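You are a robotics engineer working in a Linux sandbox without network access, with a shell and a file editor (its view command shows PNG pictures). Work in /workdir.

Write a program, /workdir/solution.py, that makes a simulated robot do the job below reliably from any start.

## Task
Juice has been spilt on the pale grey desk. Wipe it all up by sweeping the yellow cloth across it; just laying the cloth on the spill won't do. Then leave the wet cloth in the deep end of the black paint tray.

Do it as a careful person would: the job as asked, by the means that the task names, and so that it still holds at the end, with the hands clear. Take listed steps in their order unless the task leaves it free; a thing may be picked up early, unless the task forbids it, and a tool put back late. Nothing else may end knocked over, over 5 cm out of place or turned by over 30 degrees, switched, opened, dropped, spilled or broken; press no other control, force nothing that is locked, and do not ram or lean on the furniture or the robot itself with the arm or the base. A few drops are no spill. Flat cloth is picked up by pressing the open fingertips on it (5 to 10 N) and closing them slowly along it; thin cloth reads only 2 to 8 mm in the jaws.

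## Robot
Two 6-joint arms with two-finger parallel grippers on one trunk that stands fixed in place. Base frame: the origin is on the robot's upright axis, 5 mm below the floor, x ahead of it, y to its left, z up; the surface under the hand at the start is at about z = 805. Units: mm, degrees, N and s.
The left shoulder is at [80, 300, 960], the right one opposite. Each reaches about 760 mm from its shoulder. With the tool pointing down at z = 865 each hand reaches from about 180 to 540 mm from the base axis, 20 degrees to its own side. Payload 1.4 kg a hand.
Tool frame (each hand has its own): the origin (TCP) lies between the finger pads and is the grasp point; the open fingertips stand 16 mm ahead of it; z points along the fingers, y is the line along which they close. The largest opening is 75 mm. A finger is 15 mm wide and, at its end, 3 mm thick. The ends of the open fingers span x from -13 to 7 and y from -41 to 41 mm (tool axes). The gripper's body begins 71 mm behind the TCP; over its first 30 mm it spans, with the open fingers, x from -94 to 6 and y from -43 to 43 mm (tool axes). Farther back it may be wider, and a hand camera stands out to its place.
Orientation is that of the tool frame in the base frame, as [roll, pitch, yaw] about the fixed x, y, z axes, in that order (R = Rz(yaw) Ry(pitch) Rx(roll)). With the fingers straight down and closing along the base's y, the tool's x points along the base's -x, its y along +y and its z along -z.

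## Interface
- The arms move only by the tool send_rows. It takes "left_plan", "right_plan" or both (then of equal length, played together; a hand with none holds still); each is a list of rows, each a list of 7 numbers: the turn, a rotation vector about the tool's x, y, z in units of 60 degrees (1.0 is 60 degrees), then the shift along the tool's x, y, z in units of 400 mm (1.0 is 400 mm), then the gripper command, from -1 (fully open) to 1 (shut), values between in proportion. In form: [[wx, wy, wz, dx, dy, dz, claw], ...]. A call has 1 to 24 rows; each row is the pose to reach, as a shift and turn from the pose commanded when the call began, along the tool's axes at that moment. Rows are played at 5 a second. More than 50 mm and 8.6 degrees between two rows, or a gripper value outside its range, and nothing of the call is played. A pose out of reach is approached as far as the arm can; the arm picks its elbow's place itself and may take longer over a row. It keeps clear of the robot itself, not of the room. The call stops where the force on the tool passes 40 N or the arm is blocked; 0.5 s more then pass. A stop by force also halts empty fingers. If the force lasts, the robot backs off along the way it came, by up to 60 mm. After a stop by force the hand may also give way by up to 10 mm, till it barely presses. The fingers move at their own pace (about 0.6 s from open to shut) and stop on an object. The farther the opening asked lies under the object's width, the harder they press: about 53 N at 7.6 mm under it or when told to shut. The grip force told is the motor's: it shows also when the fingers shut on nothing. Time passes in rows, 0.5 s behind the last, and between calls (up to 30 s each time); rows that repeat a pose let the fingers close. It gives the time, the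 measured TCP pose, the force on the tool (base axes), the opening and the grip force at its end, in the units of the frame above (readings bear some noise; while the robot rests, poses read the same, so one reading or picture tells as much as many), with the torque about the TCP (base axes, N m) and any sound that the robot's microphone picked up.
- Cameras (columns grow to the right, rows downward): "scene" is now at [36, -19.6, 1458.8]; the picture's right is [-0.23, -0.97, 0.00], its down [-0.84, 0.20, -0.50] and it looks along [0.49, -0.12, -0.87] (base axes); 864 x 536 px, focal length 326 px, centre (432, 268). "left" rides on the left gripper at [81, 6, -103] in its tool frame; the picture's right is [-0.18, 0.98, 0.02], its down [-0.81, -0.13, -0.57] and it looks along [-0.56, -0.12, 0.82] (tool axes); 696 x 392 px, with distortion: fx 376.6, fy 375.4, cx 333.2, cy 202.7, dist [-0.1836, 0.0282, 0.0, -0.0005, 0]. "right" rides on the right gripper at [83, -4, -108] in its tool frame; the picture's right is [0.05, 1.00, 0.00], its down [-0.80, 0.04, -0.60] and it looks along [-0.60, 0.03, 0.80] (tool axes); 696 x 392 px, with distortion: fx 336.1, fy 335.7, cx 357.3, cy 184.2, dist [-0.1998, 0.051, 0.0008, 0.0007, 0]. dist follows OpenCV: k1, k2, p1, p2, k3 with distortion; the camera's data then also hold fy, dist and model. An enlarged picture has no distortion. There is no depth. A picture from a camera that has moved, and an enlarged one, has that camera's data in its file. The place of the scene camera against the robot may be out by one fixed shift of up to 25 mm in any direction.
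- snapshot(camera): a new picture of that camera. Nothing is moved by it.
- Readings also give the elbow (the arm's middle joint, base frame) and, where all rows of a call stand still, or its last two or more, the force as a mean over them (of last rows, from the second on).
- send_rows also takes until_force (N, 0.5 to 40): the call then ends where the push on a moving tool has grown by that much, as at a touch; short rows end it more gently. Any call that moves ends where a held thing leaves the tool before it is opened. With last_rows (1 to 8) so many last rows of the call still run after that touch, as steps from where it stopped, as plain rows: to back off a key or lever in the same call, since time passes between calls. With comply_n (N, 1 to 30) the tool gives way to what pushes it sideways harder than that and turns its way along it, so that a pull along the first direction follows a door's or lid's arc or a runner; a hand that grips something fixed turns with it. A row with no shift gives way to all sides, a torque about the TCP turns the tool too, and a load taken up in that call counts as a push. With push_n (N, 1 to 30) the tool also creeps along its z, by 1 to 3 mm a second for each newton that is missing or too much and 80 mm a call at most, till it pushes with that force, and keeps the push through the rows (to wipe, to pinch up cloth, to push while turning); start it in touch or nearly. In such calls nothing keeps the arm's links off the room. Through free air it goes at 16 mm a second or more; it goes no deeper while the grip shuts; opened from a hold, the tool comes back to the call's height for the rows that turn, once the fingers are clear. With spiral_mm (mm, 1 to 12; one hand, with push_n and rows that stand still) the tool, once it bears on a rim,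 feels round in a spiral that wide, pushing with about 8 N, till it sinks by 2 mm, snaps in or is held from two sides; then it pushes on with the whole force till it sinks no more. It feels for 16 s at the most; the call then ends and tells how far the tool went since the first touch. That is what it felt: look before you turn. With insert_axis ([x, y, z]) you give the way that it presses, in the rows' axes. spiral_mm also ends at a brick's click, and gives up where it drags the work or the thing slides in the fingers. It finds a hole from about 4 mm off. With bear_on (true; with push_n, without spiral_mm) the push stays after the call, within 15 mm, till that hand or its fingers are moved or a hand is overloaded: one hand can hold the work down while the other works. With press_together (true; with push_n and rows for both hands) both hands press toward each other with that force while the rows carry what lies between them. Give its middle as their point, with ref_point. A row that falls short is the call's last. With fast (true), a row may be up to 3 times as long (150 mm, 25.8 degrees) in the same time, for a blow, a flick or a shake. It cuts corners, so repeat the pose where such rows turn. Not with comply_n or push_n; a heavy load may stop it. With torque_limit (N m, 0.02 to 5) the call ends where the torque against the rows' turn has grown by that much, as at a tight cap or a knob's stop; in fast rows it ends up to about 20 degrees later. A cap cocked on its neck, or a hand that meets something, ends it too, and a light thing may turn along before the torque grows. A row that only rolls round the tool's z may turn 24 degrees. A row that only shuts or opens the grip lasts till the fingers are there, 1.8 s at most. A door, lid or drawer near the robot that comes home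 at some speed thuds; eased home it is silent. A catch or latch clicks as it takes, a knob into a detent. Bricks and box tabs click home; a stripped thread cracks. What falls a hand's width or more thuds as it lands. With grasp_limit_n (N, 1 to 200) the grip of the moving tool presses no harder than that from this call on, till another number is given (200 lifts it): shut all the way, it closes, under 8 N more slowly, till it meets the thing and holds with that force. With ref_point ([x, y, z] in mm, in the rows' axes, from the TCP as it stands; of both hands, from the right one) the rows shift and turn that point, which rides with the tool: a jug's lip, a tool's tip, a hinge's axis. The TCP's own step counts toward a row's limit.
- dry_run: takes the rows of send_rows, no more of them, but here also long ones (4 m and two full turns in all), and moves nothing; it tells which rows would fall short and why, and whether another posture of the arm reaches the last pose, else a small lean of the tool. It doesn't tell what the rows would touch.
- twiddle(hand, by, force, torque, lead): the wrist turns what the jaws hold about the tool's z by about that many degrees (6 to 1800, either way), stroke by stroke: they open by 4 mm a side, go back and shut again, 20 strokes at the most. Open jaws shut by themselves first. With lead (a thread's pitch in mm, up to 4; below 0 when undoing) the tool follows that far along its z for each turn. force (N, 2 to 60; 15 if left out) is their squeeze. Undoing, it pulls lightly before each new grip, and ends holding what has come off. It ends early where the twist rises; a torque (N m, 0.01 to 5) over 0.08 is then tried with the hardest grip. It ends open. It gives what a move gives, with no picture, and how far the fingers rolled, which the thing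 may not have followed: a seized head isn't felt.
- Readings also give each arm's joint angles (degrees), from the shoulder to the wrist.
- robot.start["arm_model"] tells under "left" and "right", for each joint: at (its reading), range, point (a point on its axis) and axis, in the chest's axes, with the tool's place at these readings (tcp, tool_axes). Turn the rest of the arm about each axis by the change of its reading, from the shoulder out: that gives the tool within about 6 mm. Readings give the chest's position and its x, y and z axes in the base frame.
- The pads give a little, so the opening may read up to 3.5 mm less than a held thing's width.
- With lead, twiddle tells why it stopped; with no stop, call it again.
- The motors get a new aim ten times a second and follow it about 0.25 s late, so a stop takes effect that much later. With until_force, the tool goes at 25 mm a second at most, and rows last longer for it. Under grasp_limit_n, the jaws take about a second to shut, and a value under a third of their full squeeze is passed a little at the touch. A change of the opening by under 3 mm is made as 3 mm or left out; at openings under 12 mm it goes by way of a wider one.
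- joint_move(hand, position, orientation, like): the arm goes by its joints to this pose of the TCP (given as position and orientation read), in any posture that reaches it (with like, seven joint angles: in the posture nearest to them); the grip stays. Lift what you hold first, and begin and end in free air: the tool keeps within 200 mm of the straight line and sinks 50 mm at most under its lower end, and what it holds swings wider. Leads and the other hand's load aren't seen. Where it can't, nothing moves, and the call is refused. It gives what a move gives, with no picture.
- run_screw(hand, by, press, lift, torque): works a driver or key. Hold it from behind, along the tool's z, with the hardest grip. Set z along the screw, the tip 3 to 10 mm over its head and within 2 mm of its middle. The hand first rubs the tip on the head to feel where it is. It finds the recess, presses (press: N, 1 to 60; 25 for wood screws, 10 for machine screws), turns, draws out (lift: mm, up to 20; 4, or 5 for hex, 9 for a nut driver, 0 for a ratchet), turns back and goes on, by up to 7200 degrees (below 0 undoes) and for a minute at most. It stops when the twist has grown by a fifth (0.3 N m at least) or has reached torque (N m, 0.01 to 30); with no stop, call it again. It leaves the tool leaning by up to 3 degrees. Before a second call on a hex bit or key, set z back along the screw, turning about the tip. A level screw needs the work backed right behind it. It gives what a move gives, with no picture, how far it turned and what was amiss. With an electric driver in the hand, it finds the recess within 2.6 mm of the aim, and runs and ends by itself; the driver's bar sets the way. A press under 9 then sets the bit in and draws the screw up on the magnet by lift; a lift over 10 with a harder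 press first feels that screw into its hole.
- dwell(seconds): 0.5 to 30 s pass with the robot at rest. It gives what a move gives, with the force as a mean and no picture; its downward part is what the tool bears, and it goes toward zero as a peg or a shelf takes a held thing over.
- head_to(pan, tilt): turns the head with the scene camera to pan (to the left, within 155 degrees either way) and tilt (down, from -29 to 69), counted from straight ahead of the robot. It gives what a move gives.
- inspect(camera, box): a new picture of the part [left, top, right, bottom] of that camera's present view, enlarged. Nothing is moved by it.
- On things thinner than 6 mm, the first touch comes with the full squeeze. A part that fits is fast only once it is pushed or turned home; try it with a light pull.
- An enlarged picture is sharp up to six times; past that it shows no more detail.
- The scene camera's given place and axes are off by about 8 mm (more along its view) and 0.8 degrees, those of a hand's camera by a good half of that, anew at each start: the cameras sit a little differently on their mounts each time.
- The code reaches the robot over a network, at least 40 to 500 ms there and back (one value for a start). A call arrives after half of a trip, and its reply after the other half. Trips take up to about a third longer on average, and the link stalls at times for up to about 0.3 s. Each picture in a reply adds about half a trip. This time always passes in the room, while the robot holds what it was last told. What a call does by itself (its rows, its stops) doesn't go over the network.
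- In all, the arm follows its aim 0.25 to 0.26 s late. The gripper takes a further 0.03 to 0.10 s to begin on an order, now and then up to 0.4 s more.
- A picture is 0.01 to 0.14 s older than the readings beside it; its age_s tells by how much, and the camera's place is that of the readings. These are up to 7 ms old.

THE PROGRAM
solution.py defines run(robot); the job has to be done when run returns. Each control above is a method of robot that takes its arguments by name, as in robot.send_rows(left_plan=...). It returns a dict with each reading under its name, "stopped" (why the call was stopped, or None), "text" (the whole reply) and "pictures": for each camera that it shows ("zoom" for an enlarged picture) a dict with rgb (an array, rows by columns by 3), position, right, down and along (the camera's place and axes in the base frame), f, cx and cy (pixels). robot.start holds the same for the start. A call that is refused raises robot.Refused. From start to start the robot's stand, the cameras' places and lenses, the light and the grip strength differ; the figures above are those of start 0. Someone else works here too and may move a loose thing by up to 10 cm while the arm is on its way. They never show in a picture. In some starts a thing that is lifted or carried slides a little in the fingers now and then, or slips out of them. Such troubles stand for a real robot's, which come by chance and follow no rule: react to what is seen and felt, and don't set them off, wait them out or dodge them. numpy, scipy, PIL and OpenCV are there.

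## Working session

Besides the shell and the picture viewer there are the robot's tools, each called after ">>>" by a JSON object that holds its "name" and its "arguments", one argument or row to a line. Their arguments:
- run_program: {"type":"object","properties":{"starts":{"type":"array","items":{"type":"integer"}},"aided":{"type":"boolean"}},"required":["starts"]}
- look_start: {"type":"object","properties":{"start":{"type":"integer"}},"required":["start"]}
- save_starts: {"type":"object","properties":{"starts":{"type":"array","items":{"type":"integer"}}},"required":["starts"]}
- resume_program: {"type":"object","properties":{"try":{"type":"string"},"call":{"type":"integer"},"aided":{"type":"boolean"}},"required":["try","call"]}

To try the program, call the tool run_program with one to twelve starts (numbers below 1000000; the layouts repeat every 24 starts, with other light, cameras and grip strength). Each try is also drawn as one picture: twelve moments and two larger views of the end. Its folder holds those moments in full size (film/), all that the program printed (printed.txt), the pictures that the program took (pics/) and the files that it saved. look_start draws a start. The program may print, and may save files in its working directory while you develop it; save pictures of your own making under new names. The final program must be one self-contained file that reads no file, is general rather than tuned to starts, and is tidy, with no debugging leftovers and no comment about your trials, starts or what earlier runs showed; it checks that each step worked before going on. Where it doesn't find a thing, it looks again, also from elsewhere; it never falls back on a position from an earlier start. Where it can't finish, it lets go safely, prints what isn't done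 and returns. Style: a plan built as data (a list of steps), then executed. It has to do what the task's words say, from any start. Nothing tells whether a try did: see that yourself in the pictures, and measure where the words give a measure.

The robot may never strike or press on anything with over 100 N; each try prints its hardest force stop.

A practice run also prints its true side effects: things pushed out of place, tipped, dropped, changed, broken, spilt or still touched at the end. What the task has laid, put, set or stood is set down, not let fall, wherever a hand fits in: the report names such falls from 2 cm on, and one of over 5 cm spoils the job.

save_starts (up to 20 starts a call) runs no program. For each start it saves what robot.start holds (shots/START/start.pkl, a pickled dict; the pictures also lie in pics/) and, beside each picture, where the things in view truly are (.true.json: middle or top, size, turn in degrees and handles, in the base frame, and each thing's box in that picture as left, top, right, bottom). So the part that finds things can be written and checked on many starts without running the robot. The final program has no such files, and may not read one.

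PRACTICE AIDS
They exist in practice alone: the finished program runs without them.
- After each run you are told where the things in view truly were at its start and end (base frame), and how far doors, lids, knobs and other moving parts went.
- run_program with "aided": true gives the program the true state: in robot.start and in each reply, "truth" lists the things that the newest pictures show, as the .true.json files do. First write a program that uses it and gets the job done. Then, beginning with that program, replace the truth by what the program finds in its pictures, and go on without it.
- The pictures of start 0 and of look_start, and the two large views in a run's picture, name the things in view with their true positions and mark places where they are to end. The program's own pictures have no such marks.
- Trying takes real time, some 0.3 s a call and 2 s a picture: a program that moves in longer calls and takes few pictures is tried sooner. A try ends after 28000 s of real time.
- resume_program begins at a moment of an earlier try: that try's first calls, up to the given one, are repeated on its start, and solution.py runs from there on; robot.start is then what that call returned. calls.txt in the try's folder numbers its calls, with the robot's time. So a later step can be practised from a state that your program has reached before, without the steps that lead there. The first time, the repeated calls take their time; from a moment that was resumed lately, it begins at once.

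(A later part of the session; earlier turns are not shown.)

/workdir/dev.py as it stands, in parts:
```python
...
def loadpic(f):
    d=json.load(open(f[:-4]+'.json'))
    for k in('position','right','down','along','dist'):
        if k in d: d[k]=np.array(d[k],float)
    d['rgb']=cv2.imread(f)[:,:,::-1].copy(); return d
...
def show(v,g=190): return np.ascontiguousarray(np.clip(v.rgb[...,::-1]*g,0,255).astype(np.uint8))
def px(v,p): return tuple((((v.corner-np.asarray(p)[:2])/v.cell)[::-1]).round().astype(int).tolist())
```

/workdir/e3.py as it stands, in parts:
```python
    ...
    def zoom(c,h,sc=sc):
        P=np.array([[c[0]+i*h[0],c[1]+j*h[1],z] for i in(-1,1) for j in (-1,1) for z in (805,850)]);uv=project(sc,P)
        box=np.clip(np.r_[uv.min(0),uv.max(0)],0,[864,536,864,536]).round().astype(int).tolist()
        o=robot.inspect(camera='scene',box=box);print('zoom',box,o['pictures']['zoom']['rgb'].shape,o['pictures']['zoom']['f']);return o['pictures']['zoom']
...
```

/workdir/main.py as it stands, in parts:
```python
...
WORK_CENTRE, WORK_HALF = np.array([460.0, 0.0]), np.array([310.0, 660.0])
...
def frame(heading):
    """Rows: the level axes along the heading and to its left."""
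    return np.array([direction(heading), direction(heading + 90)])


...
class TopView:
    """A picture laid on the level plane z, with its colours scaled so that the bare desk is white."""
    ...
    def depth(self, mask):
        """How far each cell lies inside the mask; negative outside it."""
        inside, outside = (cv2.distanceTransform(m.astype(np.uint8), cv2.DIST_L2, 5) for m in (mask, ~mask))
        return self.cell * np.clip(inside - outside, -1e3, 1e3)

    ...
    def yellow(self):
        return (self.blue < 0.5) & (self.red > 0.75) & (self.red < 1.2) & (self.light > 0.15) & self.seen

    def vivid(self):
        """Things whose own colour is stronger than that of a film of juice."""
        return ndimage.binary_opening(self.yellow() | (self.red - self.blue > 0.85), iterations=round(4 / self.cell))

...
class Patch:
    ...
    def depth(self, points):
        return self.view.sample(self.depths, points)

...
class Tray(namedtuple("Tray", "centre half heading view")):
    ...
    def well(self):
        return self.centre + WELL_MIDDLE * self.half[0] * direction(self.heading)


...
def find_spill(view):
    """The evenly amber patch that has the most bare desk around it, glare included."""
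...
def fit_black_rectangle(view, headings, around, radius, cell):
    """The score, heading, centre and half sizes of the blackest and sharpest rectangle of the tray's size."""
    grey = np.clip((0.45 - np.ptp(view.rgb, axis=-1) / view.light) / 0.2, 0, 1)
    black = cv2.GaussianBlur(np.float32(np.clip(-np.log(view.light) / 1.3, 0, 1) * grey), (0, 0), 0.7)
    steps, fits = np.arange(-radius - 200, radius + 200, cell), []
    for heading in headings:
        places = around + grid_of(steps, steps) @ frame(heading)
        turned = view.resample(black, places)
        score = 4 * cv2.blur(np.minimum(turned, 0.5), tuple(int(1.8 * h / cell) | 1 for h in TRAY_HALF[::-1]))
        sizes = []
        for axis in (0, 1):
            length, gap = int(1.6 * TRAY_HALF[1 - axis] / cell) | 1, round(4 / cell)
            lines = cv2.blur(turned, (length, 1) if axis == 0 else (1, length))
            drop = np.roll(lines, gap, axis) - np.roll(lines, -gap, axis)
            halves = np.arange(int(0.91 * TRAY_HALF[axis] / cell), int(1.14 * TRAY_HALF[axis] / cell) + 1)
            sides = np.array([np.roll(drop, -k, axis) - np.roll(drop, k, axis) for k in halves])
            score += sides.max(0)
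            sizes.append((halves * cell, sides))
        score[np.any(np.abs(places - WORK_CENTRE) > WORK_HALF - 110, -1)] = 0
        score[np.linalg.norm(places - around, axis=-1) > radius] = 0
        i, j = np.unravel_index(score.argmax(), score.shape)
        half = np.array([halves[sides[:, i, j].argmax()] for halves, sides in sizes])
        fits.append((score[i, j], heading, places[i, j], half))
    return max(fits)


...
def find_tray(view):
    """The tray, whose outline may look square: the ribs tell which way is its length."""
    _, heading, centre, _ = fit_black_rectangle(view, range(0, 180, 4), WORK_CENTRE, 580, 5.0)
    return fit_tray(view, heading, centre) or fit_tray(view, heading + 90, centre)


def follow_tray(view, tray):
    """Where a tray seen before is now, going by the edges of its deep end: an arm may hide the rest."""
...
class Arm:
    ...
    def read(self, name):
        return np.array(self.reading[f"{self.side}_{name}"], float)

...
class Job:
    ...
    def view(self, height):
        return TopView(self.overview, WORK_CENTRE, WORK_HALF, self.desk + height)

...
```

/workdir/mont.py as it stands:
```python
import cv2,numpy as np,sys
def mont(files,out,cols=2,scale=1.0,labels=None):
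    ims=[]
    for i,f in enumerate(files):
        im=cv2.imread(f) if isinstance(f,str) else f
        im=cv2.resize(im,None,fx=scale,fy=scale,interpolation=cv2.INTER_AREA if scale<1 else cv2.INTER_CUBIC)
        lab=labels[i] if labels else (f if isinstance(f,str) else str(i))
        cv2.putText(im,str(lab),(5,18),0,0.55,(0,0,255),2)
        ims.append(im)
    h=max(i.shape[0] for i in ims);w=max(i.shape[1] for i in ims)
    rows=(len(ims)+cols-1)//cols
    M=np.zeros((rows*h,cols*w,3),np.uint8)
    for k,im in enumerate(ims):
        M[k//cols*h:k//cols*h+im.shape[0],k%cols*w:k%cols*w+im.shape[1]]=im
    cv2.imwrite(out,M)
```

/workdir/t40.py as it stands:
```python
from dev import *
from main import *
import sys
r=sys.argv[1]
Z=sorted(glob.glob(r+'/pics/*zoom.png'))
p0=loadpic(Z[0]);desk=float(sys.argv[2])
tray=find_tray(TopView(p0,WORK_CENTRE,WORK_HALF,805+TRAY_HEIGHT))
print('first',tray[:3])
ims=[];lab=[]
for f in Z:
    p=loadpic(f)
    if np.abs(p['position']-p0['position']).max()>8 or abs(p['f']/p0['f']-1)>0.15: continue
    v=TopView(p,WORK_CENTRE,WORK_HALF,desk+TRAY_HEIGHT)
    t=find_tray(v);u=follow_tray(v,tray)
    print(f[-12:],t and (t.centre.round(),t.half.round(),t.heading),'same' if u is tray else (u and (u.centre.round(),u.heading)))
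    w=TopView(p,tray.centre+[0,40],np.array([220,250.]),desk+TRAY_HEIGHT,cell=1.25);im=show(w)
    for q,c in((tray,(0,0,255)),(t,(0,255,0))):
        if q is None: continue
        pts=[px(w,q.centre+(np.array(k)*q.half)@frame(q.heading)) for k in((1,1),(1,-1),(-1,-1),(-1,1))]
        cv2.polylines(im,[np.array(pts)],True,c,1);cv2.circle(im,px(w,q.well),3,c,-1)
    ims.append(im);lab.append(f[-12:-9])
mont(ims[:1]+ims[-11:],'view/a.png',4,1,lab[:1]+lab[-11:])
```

View /workdir/view/a.png

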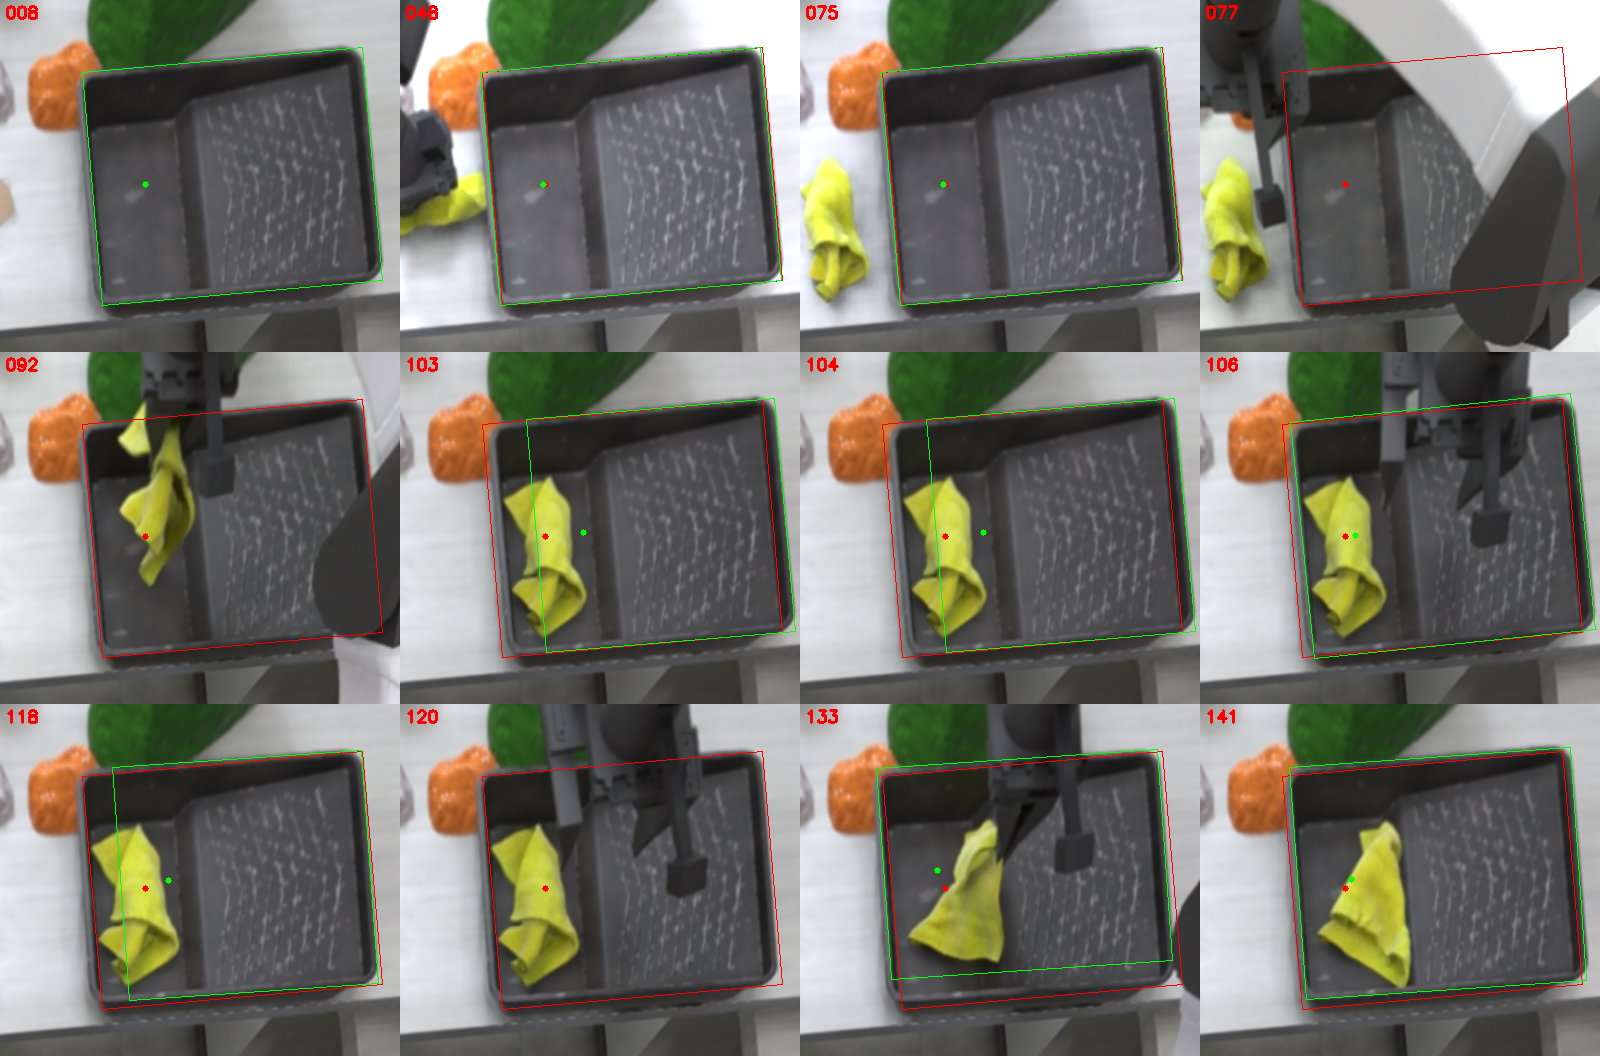

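```bash
cd /workdir && python - <<'E'
s=open('main.py').read()
old='''    black = cv2.GaussianBlur(np.float32(np.clip(-np.log(view.light) / 1.3, 0, 1) * grey), (0, 0), 0.7)
'''
new='''    black = view.without_cloth(np.clip(-np.log(view.light) / 1.3, 0, 1) * grey)
    black = cv2.GaussianBlur(np.float32(black), (0, 0), 0.7)
'''
assert old in s; s=s.replace(old,new)
old='''    def vivid(self):
'''
new='''    def without_cloth(self, layer):
        """The layer with the yellow cells and their fringe filled in from the nearest others."""
        nearest = ndimage.distance_transform_edt(self.depth(self.yellow()) > -8, return_indices=True)[1]
        return layer[tuple(nearest)]

    def vivid(self):
'''
assert old in s; s=s.replace(old,new)
open('main.py','w').write(s)
E
ls runs/018_start7200; cat > t41.py <<'E'
from dev import *
import main as N, main_v4 as O
from multiprocessing import Pool
def f(r):
    cv2.setNumThreads(1)
    Z=sorted(glob.glob(r+'/pics/*zoom.png'))
    if len(Z)<8: return None
    p0=loadpic(Z[0])
    last=None
    for z in Z[::-1]:
        p=json.load(open(z[:-4]+'.json'))
        if np.abs(np.array(p['position'])-p0['position']).max()<8 and abs(p['f']/p0['f']-1)<0.15: last=loadpic(z);break
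    out=[r[5:]]
    for M in (O,N):
        a=M.find_tray(M.TopView(p0,M.WORK_CENTRE,M.WORK_HALF,869));v=M.TopView(last,M.WORK_CENTRE,M.WORK_HALF,869)
        b=M.find_tray(v);c=a and M.follow_tray(v,a)
        if a is None or b is None or c is None: out.append((a is None,b is None,c is None));continue
        out.append((round(np.linalg.norm(b.well-c.well)),round(np.abs(b.half-a.half).max()),b.heading-c.heading))
        out.append(a.well.round().tolist())
    return out
R=[r for r in sorted(glob.glob('runs/0*_start*')) if int(r[5:8])>=9]
with Pool(4) as P:
    for o in P.imap(f,R):
        if o: print(*o)
E
nproc; time python t41.py
```

```text
calls.txt
film
film.png
pics
printed.txt
solution.py
2
009_start25 (3, 2, 0) [512.0, -136.0] (6, 4, 0) [512.0, -136.0]
009_start26 (False, True, False) (0, 0, 0) [411.0, -249.0]
009_start27 (2, 0, -1) [465.0, -102.0] (2, 0, -1) [465.0, -102.0]
009_start29 (0, 0, 0) [467.0, -113.0] (0, 0, 0) [467.0, -113.0]
009_start30 (False, True, False) (9, 7, 0) [370.0, -239.0]
009_start31 (2, 2, -1) [489.0, -143.0] (2, 2, 0) [489.0, -143.0]
009_start32 (2, 0, 0) [483.0, -90.0] (2, 0, 0) [483.0, -90.0]
009_start33 (1, 0, 0) [472.0, -124.0] (1, 0, 0) [472.0, -124.0]
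009_start34 (0, 0, 0) [471.0, -126.0] (0, 0, 0) [471.0, -126.0]
009_start35 (0, 0, 0) [469.0, -84.0] (0, 0, 0) [469.0, -84.0]
009_start37 (0, 0, 0) [403.0, -180.0] (0, 0, 0) [403.0, -180.0]
009_start40 (2, 2, 0) [462.0, -157.0] (1, 2, 0) [462.0, -157.0]
010_start1 (8, 2, 0) [497.0, -114.0] (6, 1, 0) [497.0, -114.0]
010_start12 (0, 1, 0) [533.0, -115.0] (0, 1, 0) [533.0, -115.0]
010_start13 (11, 0, 0) [447.0, -206.0] (11, 0, 0) [447.0, -206.0]
010_start16 (13, 6, 1) [455.0, -149.0] (13, 6, 1) [455.0, -149.0]
010_start2 (199, 8, 90) [390.0, -191.0] (2, 0, 0) [390.0, -191.0]
010_start3 (22, 11, 2) [467.0, -99.0] (5, 2, 2) [467.0, -99.0]
010_start5 (3, 1, 0) [454.0, -103.0] (3, 1, 0) [454.0, -103.0]
010_start7 (4, 2, 0) [490.0, -123.0] (4, 2, 0) [490.0, -123.0]
010_start8 (1, 2, 0) [473.0, -87.0] (1, 0, 0) [473.0, -87.0]
010_start9 (0, 2, 1) [477.0, -164.0] (0, 2, 1) [477.0, -164.0]
011_start36 (0, 0, 0) [501.0, -115.0] (0, 0, 0) [501.0, -115.0]
011_start38 (7, 20, 0) [485.0, -127.0] (1, 0, 0) [485.0, -127.0]
011_start39 (0, 0, 0) [421.0, -185.0] (0, 0, 0) [421.0, -185.0]
011_start42 (8, 2, 0) [448.0, -98.0] (8, 2, 0) [448.0, -98.0]
011_start43 (0, 0, 0) [432.0, -176.0] (2, 0, 0) [432.0, -176.0]
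011_start44 (0, 0, 0) [476.0, -128.0] (0, 0, 0) [476.0, -128.0]
011_start46 (1, 2, 0) [472.0, -85.0] (1, 2, 0) [472.0, -85.0]
011_start47 (0, 0, 0) [445.0, -151.0] (0, 0, 0) [445.0, -151.0]
011_start49 (2, 0, -1) [482.0, -98.0] (4, 2, 0) [482.0, -98.0]
011_start50 (False, True, False) (1, 0, 0) [362.0, -213.0]
011_start53 (5, 2, 0) [444.0, -128.0] (5, 2, 0) [444.0, -128.0]
011_start61 (0, 2, -1) [423.0, -178.0] (0, 2, -1) [423.0, -178.0]
012_start1 (0, 0, 0) [497.0, -114.0] (0, 0, 0) [497.0, -114.0]
012_start12 (False, True, False) (1, 0, 0) [533.0, -115.0]
012_start13 (2, 0, 0) [447.0, -206.0] (2, 0, 0) [447.0, -206.0]
012_start14 (0, 0, 0) [470.0, -99.0] (0, 0, 0) [470.0, -99.0]
012_start19 (0, 0, 0) [460.0, -159.0] (0, 0, 0) [460.0, -159.0]
012_start2 (False, False, True) (False, False, True)
012_start22 (16, 8, -1) [465.0, -110.0] (0, 1, -1) [465.0, -110.0]
012_start23 (0, 0, 0) [432.0, -153.0] (2, 0, 1) [432.0, -153.0]
012_start3 (2, 0, 0) [465.0, -99.0] (13, 11, 0) [465.0, -99.0]
012_start5 (2, 0, 0) [454.0, -103.0] (2, 0, 0) [454.0, -103.0]
013_start1 (1, 0, 0) [497.0, -114.0] (1, 0, 0) [497.0, -114.0]
013_start15 (5, 2, -1) [430.0, -178.0] (8, 0, 0) [430.0, -178.0]
013_start18 (2, 2, -1) [493.0, -80.0] (0, 0, 0) [493.0, -80.0]
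013_start2 (12, 6, 0) [390.0, -191.0] (12, 6, 0) [390.0, -191.0]
013_start20 (8, 6, 0) [470.0, -114.0] (2, 2, 0) [470.0, -114.0]
013_start5 (0, 0, -1) [454.0, -103.0] (0, 0, -1) [454.0, -103.0]
015_start1008 (2, 0, 1) [486.0, -78.0] (0, 0, 0) [486.0, -78.0]
015_start1009 (0, 0, 0) [542.0, -123.0] (2, 0, 0) [542.0, -123.0]
015_start1010 (16, 9, 0) [401.0, -240.0] (4, 3, 1) [401.0, -240.0]
015_start1011 (7, 2, 0) [445.0, -114.0] (7, 2, 0) [445.0, -114.0]
015_start1013 (0, 0, 0) [466.0, -120.0] (0, 0, 0) [466.0, -120.0]
015_start1014 (0, 0, 0) [363.0, -240.0] (0, 0, 0) [363.0, -240.0]
015_start1015 (1, 2, 0) [488.0, -155.0] (0, 0, 0) [488.0, -155.0]
015_start1016 (5, 0, 0) [506.0, -105.0] (5, 0, 0) [506.0, -105.0]
015_start1017 (0, 0, 0) [473.0, -131.0] (0, 0, 0) [473.0, -131.0]
015_start1018 (1, 2, 0) [458.0, -132.0] (1, 2, 0) [458.0, -132.0]
015_start1019 (5, 0, 0) [461.0, -63.0] (5, 0, 0) [461.0, -63.0]
015_start1021 (False, True, False) (0, 0, 0) [419.0, -193.0]
016_start2400 (2, 2, 0) [462.0, -67.0] (0, 0, 0) [462.0, -67.0]
016_start2401 (0, 0, 0) [486.0, -124.0] (0, 0, 0) [486.0, -124.0]
016_start2402 (False, True, False) (0, 0, 0) [401.0, -231.0]
016_start2405 (15, 18, -2) [445.0, -120.0] (0, 0, 0) [445.0, -120.0]
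016_start2409 (3, 2, 0) [470.0, -135.0] (3, 2, 0) [470.0, -135.0]
016_start2412 (3, 0, 0) [540.0, -109.0] (3, 0, 0) [540.0, -109.0]
016_start2415 (6, 2, 0) [408.0, -174.0] (6, 2, 0) [408.0, -174.0]
016_start2419 (0, 2, 0) [439.0, -166.0] (0, 2, 0) [439.0, -166.0]
016_start2429 (0, 0, 0) [456.0, -91.0] (0, 0, 0) [456.0, -91.0]
016_start2433 (0, 0, 0) [496.0, -144.0] (0, 0, 0) [496.0, -144.0]
016_start2443 (0, 0, 0) [425.0, -163.0] (0, 0, 0) [425.0, -163.0]
016_start2453 (0, 0, 0) [470.0, -95.0] (0, 0, 0) [470.0, -95.0]
017_start4803 (0, 0, 0) [495.0, -93.0] (0, 0, 0) [495.0, -93.0]
017_start4806 (False, True, False) (9, 9, 0) [365.0, -220.0]
017_start4807 (0, 0, 0) [492.0, -128.0] (0, 0, 0) [492.0, -128.0]
017_start4808 (0, 0, 0) [481.0, -88.0] (0, 0, 0) [481.0, -88.0]
017_start4811 (2, 0, 0) [455.0, -60.0] (2, 0, 0) [455.0, -60.0]
017_start4813 (False, True, False) (1, 2, 0) [437.0, -187.0]
017_start4816 (2, 0, 0) [457.0, -154.0] (3, 2, 0) [457.0, -154.0]
017_start4817 (5, 2, -1) [475.0, -70.0] (6, 4, 0) [475.0, -70.0]
017_start4818 (1, 2, 0) [494.0, -75.0] (3, 0, 0) [494.0, -75.0]
017_start4821 (41, 26, 360) [523.0, -302.0] (0, 0, 0) [523.0, -302.0]
017_start4822 (14, 15, 1) [474.0, -123.0] (14, 15, 1) [474.0, -123.0]
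017_start4823 (0, 0, 0) [459.0, -183.0] (0, 0, 0) [459.0, -183.0]
018_start7200 (3, 1, -1) [488.0, -99.0] (3, 1, -1) [488.0, -99.0]
018_start7201 (1, 2, 0) [517.0, -95.0] (1, 2, 0) [517.0, -95.0]
018_start7202 (False, True, False) (0, 0, 0) [402.0, -220.0]
018_start7205 (0, 0, 0) [446.0, -99.0] (2, 2, -1) [446.0, -99.0]
018_start7206 (3, 2, 0) [355.0, -232.0] (0, 0, 0) [355.0, -232.0]
018_start7210 (2, 0, 0) [475.0, -142.0] (2, 0, 0) [475.0, -142.0]
018_start7214 (2, 0, -1) [478.0, -87.0] (2, 0, -1) [478.0, -87.0]
018_start7219 (3, 0, 0) [438.0, -159.0] (2, 0, 0) [438.0, -159.0]
018_start7220 (1, 0, 0) [466.0, -108.0] (1, 2, -1) [466.0, -108.0]
018_start7221 (4, 2, 0) [503.0, -294.0] (4, 2, 0) [503.0, -294.0]
018_start7222 (0, 0, 0) [490.0, -95.0] (0, 0, 0) [490.0, -95.0]
018_start7246 (2, 2, 0) [459.0, -83.0] (2, 2, 0) [459.0, -83.0]
real	2m55.549s
user	5m34.979s
sys	0m8.515s
```

```bash
cd /workdir && python t40.py runs/018_start7200 805 | tail -7; cat > t42.py <<'E'
from dev import *
from main import *
ims=[];lab=[]
for n in '010_start13 010_start16 012_start3 013_start2 017_start4822 017_start4806 009_start30 012_start2 011_start42 013_start15 010_start2 015_start1011'.split():
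    r='runs/'+n;Z=sorted(glob.glob(r+'/pics/*zoom.png'));p0=loadpic(Z[0])
    for z in Z[::-1]:
        p=json.load(open(z[:-4]+'.json'))
        if np.abs(np.array(p['position'])-p0['position']).max()<8 and abs(p['f']/p0['f']-1)<0.15: p=loadpic(z);break
    tray=find_tray(TopView(p0,WORK_CENTRE,WORK_HALF,869));v=TopView(p,WORK_CENTRE,WORK_HALF,869)
    t=find_tray(v);u=follow_tray(v,tray)
    w=TopView(p,tray.centre+[0,40],np.array([220,250.]),869,cell=1.25);im=show(w)
    for q,c in((u,(0,0,255)),(t,(0,255,0))):
        if q is None: continue
        pts=[px(w,q.centre+(np.array(k)*q.half)@frame(q.heading)) for k in((1,1),(1,-1),(-1,-1),(-1,1))]
        cv2.polylines(im,[np.array(pts)],True,c,1);cv2.circle(im,px(w,q.well),3,c,-1)
    ims.append(im);lab.append(n)
mont(ims,'view/a.png',4,1,lab)
E
python t42.py
```

```text
103_zoom.png (array([ 499., -222.]), array([176., 146.]), 95) (array([ 499., -221.]), 95)
104_zoom.png (array([ 499., -222.]), array([176., 146.]), 95) (array([ 499., -221.]), 95)
106_zoom.png (array([ 499., -222.]), array([176., 146.]), 95) (array([ 499., -221.]), 95)
118_zoom.png (array([ 502., -203.]), array([176., 146.]), 94) same
120_zoom.png (array([ 500., -202.]), array([176., 148.]), 94) same
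133_zoom.png (array([ 518., -197.]), array([176., 132.]), 94) (array([ 502., -201.]), 93)
141_zoom.png (array([ 506., -215.]), array([176., 146.]), 94) (array([ 507., -217.]), 95)
```

View /workdir/view/a.png

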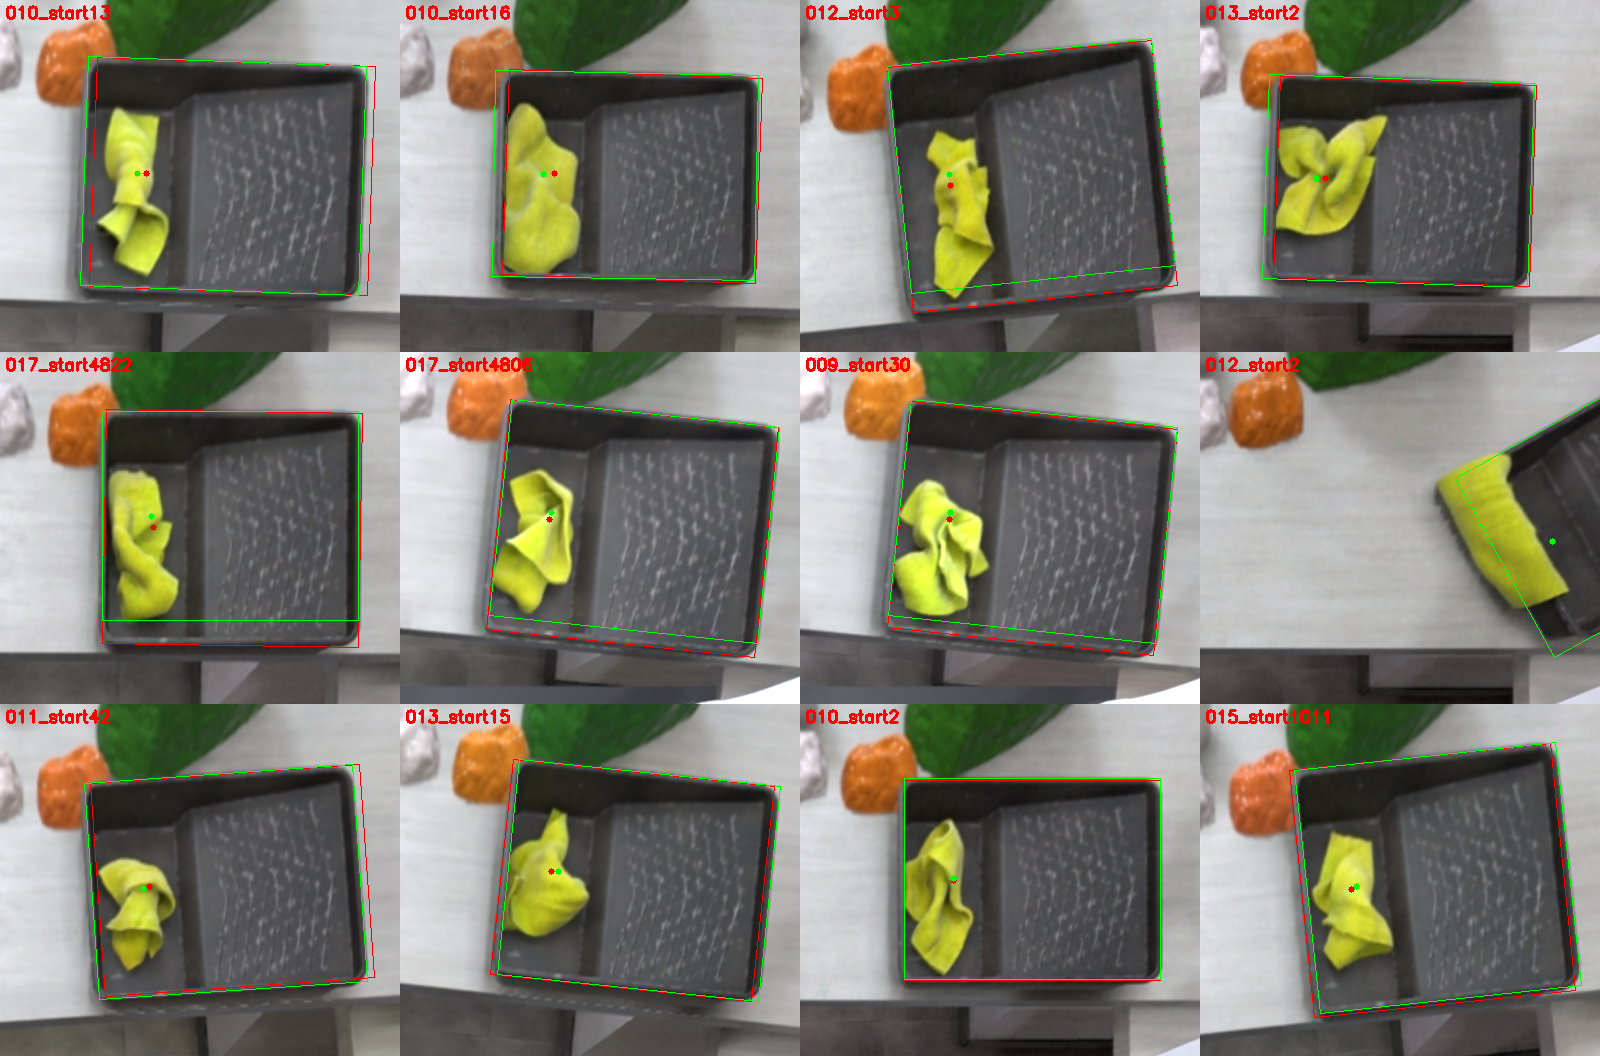

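```bash
cd /workdir && cp main.py solution.py && cp main.py main_v5.py && cat > t43.py <<'E'
"""shift of the wrapper and packet between the first and last overview"""
from dev import *
from main import *
import sys
for r in sorted(glob.glob(f'runs/{sys.argv[1]}_start*')):
    Z=sorted(glob.glob(r+'/pics/*zoom.png'));p0=loadpic(Z[0]);p1=loadpic(Z[-3])
    sp=find_spill(TopView(p0,WORK_CENTRE,WORK_HALF,805));out=[]
    for d in ([160,20],[165,-105]):
        a=TopView(p0,sp.centre+d,np.array([34,28.]),835,cell=1.0);b=TopView(p1,sp.centre+d,np.array([84,78.]),835,cell=1.0)
        m=cv2.matchTemplate(np.float32(b.rgb),np.float32(a.rgb),cv2.TM_CCOEFF_NORMED)
        out.append(((np.array(np.unravel_index(m.argmax(),m.shape))-50).tolist(),round(float(m.max()),2)))
    print(r,*out)
E
python t43.py 018
```

```text
runs/018_start7200 ([0, 0], 0.99) ([-1, 0], 0.99)
runs/018_start7201 ([0, 0], 0.99) ([-3, 4], 0.99)
runs/018_start7202 ([18, -12], 0.92) ([0, 0], 1.0)
runs/018_start7205 ([0, 0], 0.98) ([0, 0], 0.99)
runs/018_start7206 ([0, 0], 0.99) ([0, 0], 1.0)
runs/018_start7210 ([0, 0], 0.99) ([-1, 1], 0.99)
runs/018_start7214 ([0, 0], 0.97) ([1, 0], 0.99)
runs/018_start7219 ([0, 0], 0.98) ([0, 0], 0.99)
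runs/018_start7220 ([0, 0], 1.0) ([0, 0], 1.0)
runs/018_start7221 ([0, 0], 0.99) ([0, 0], 0.99)
runs/018_start7222 ([0, 0], 0.99) ([0, 0], 1.0)
runs/018_start7246 ([0, 0], 0.99) ([0, 0], 0.99)
```

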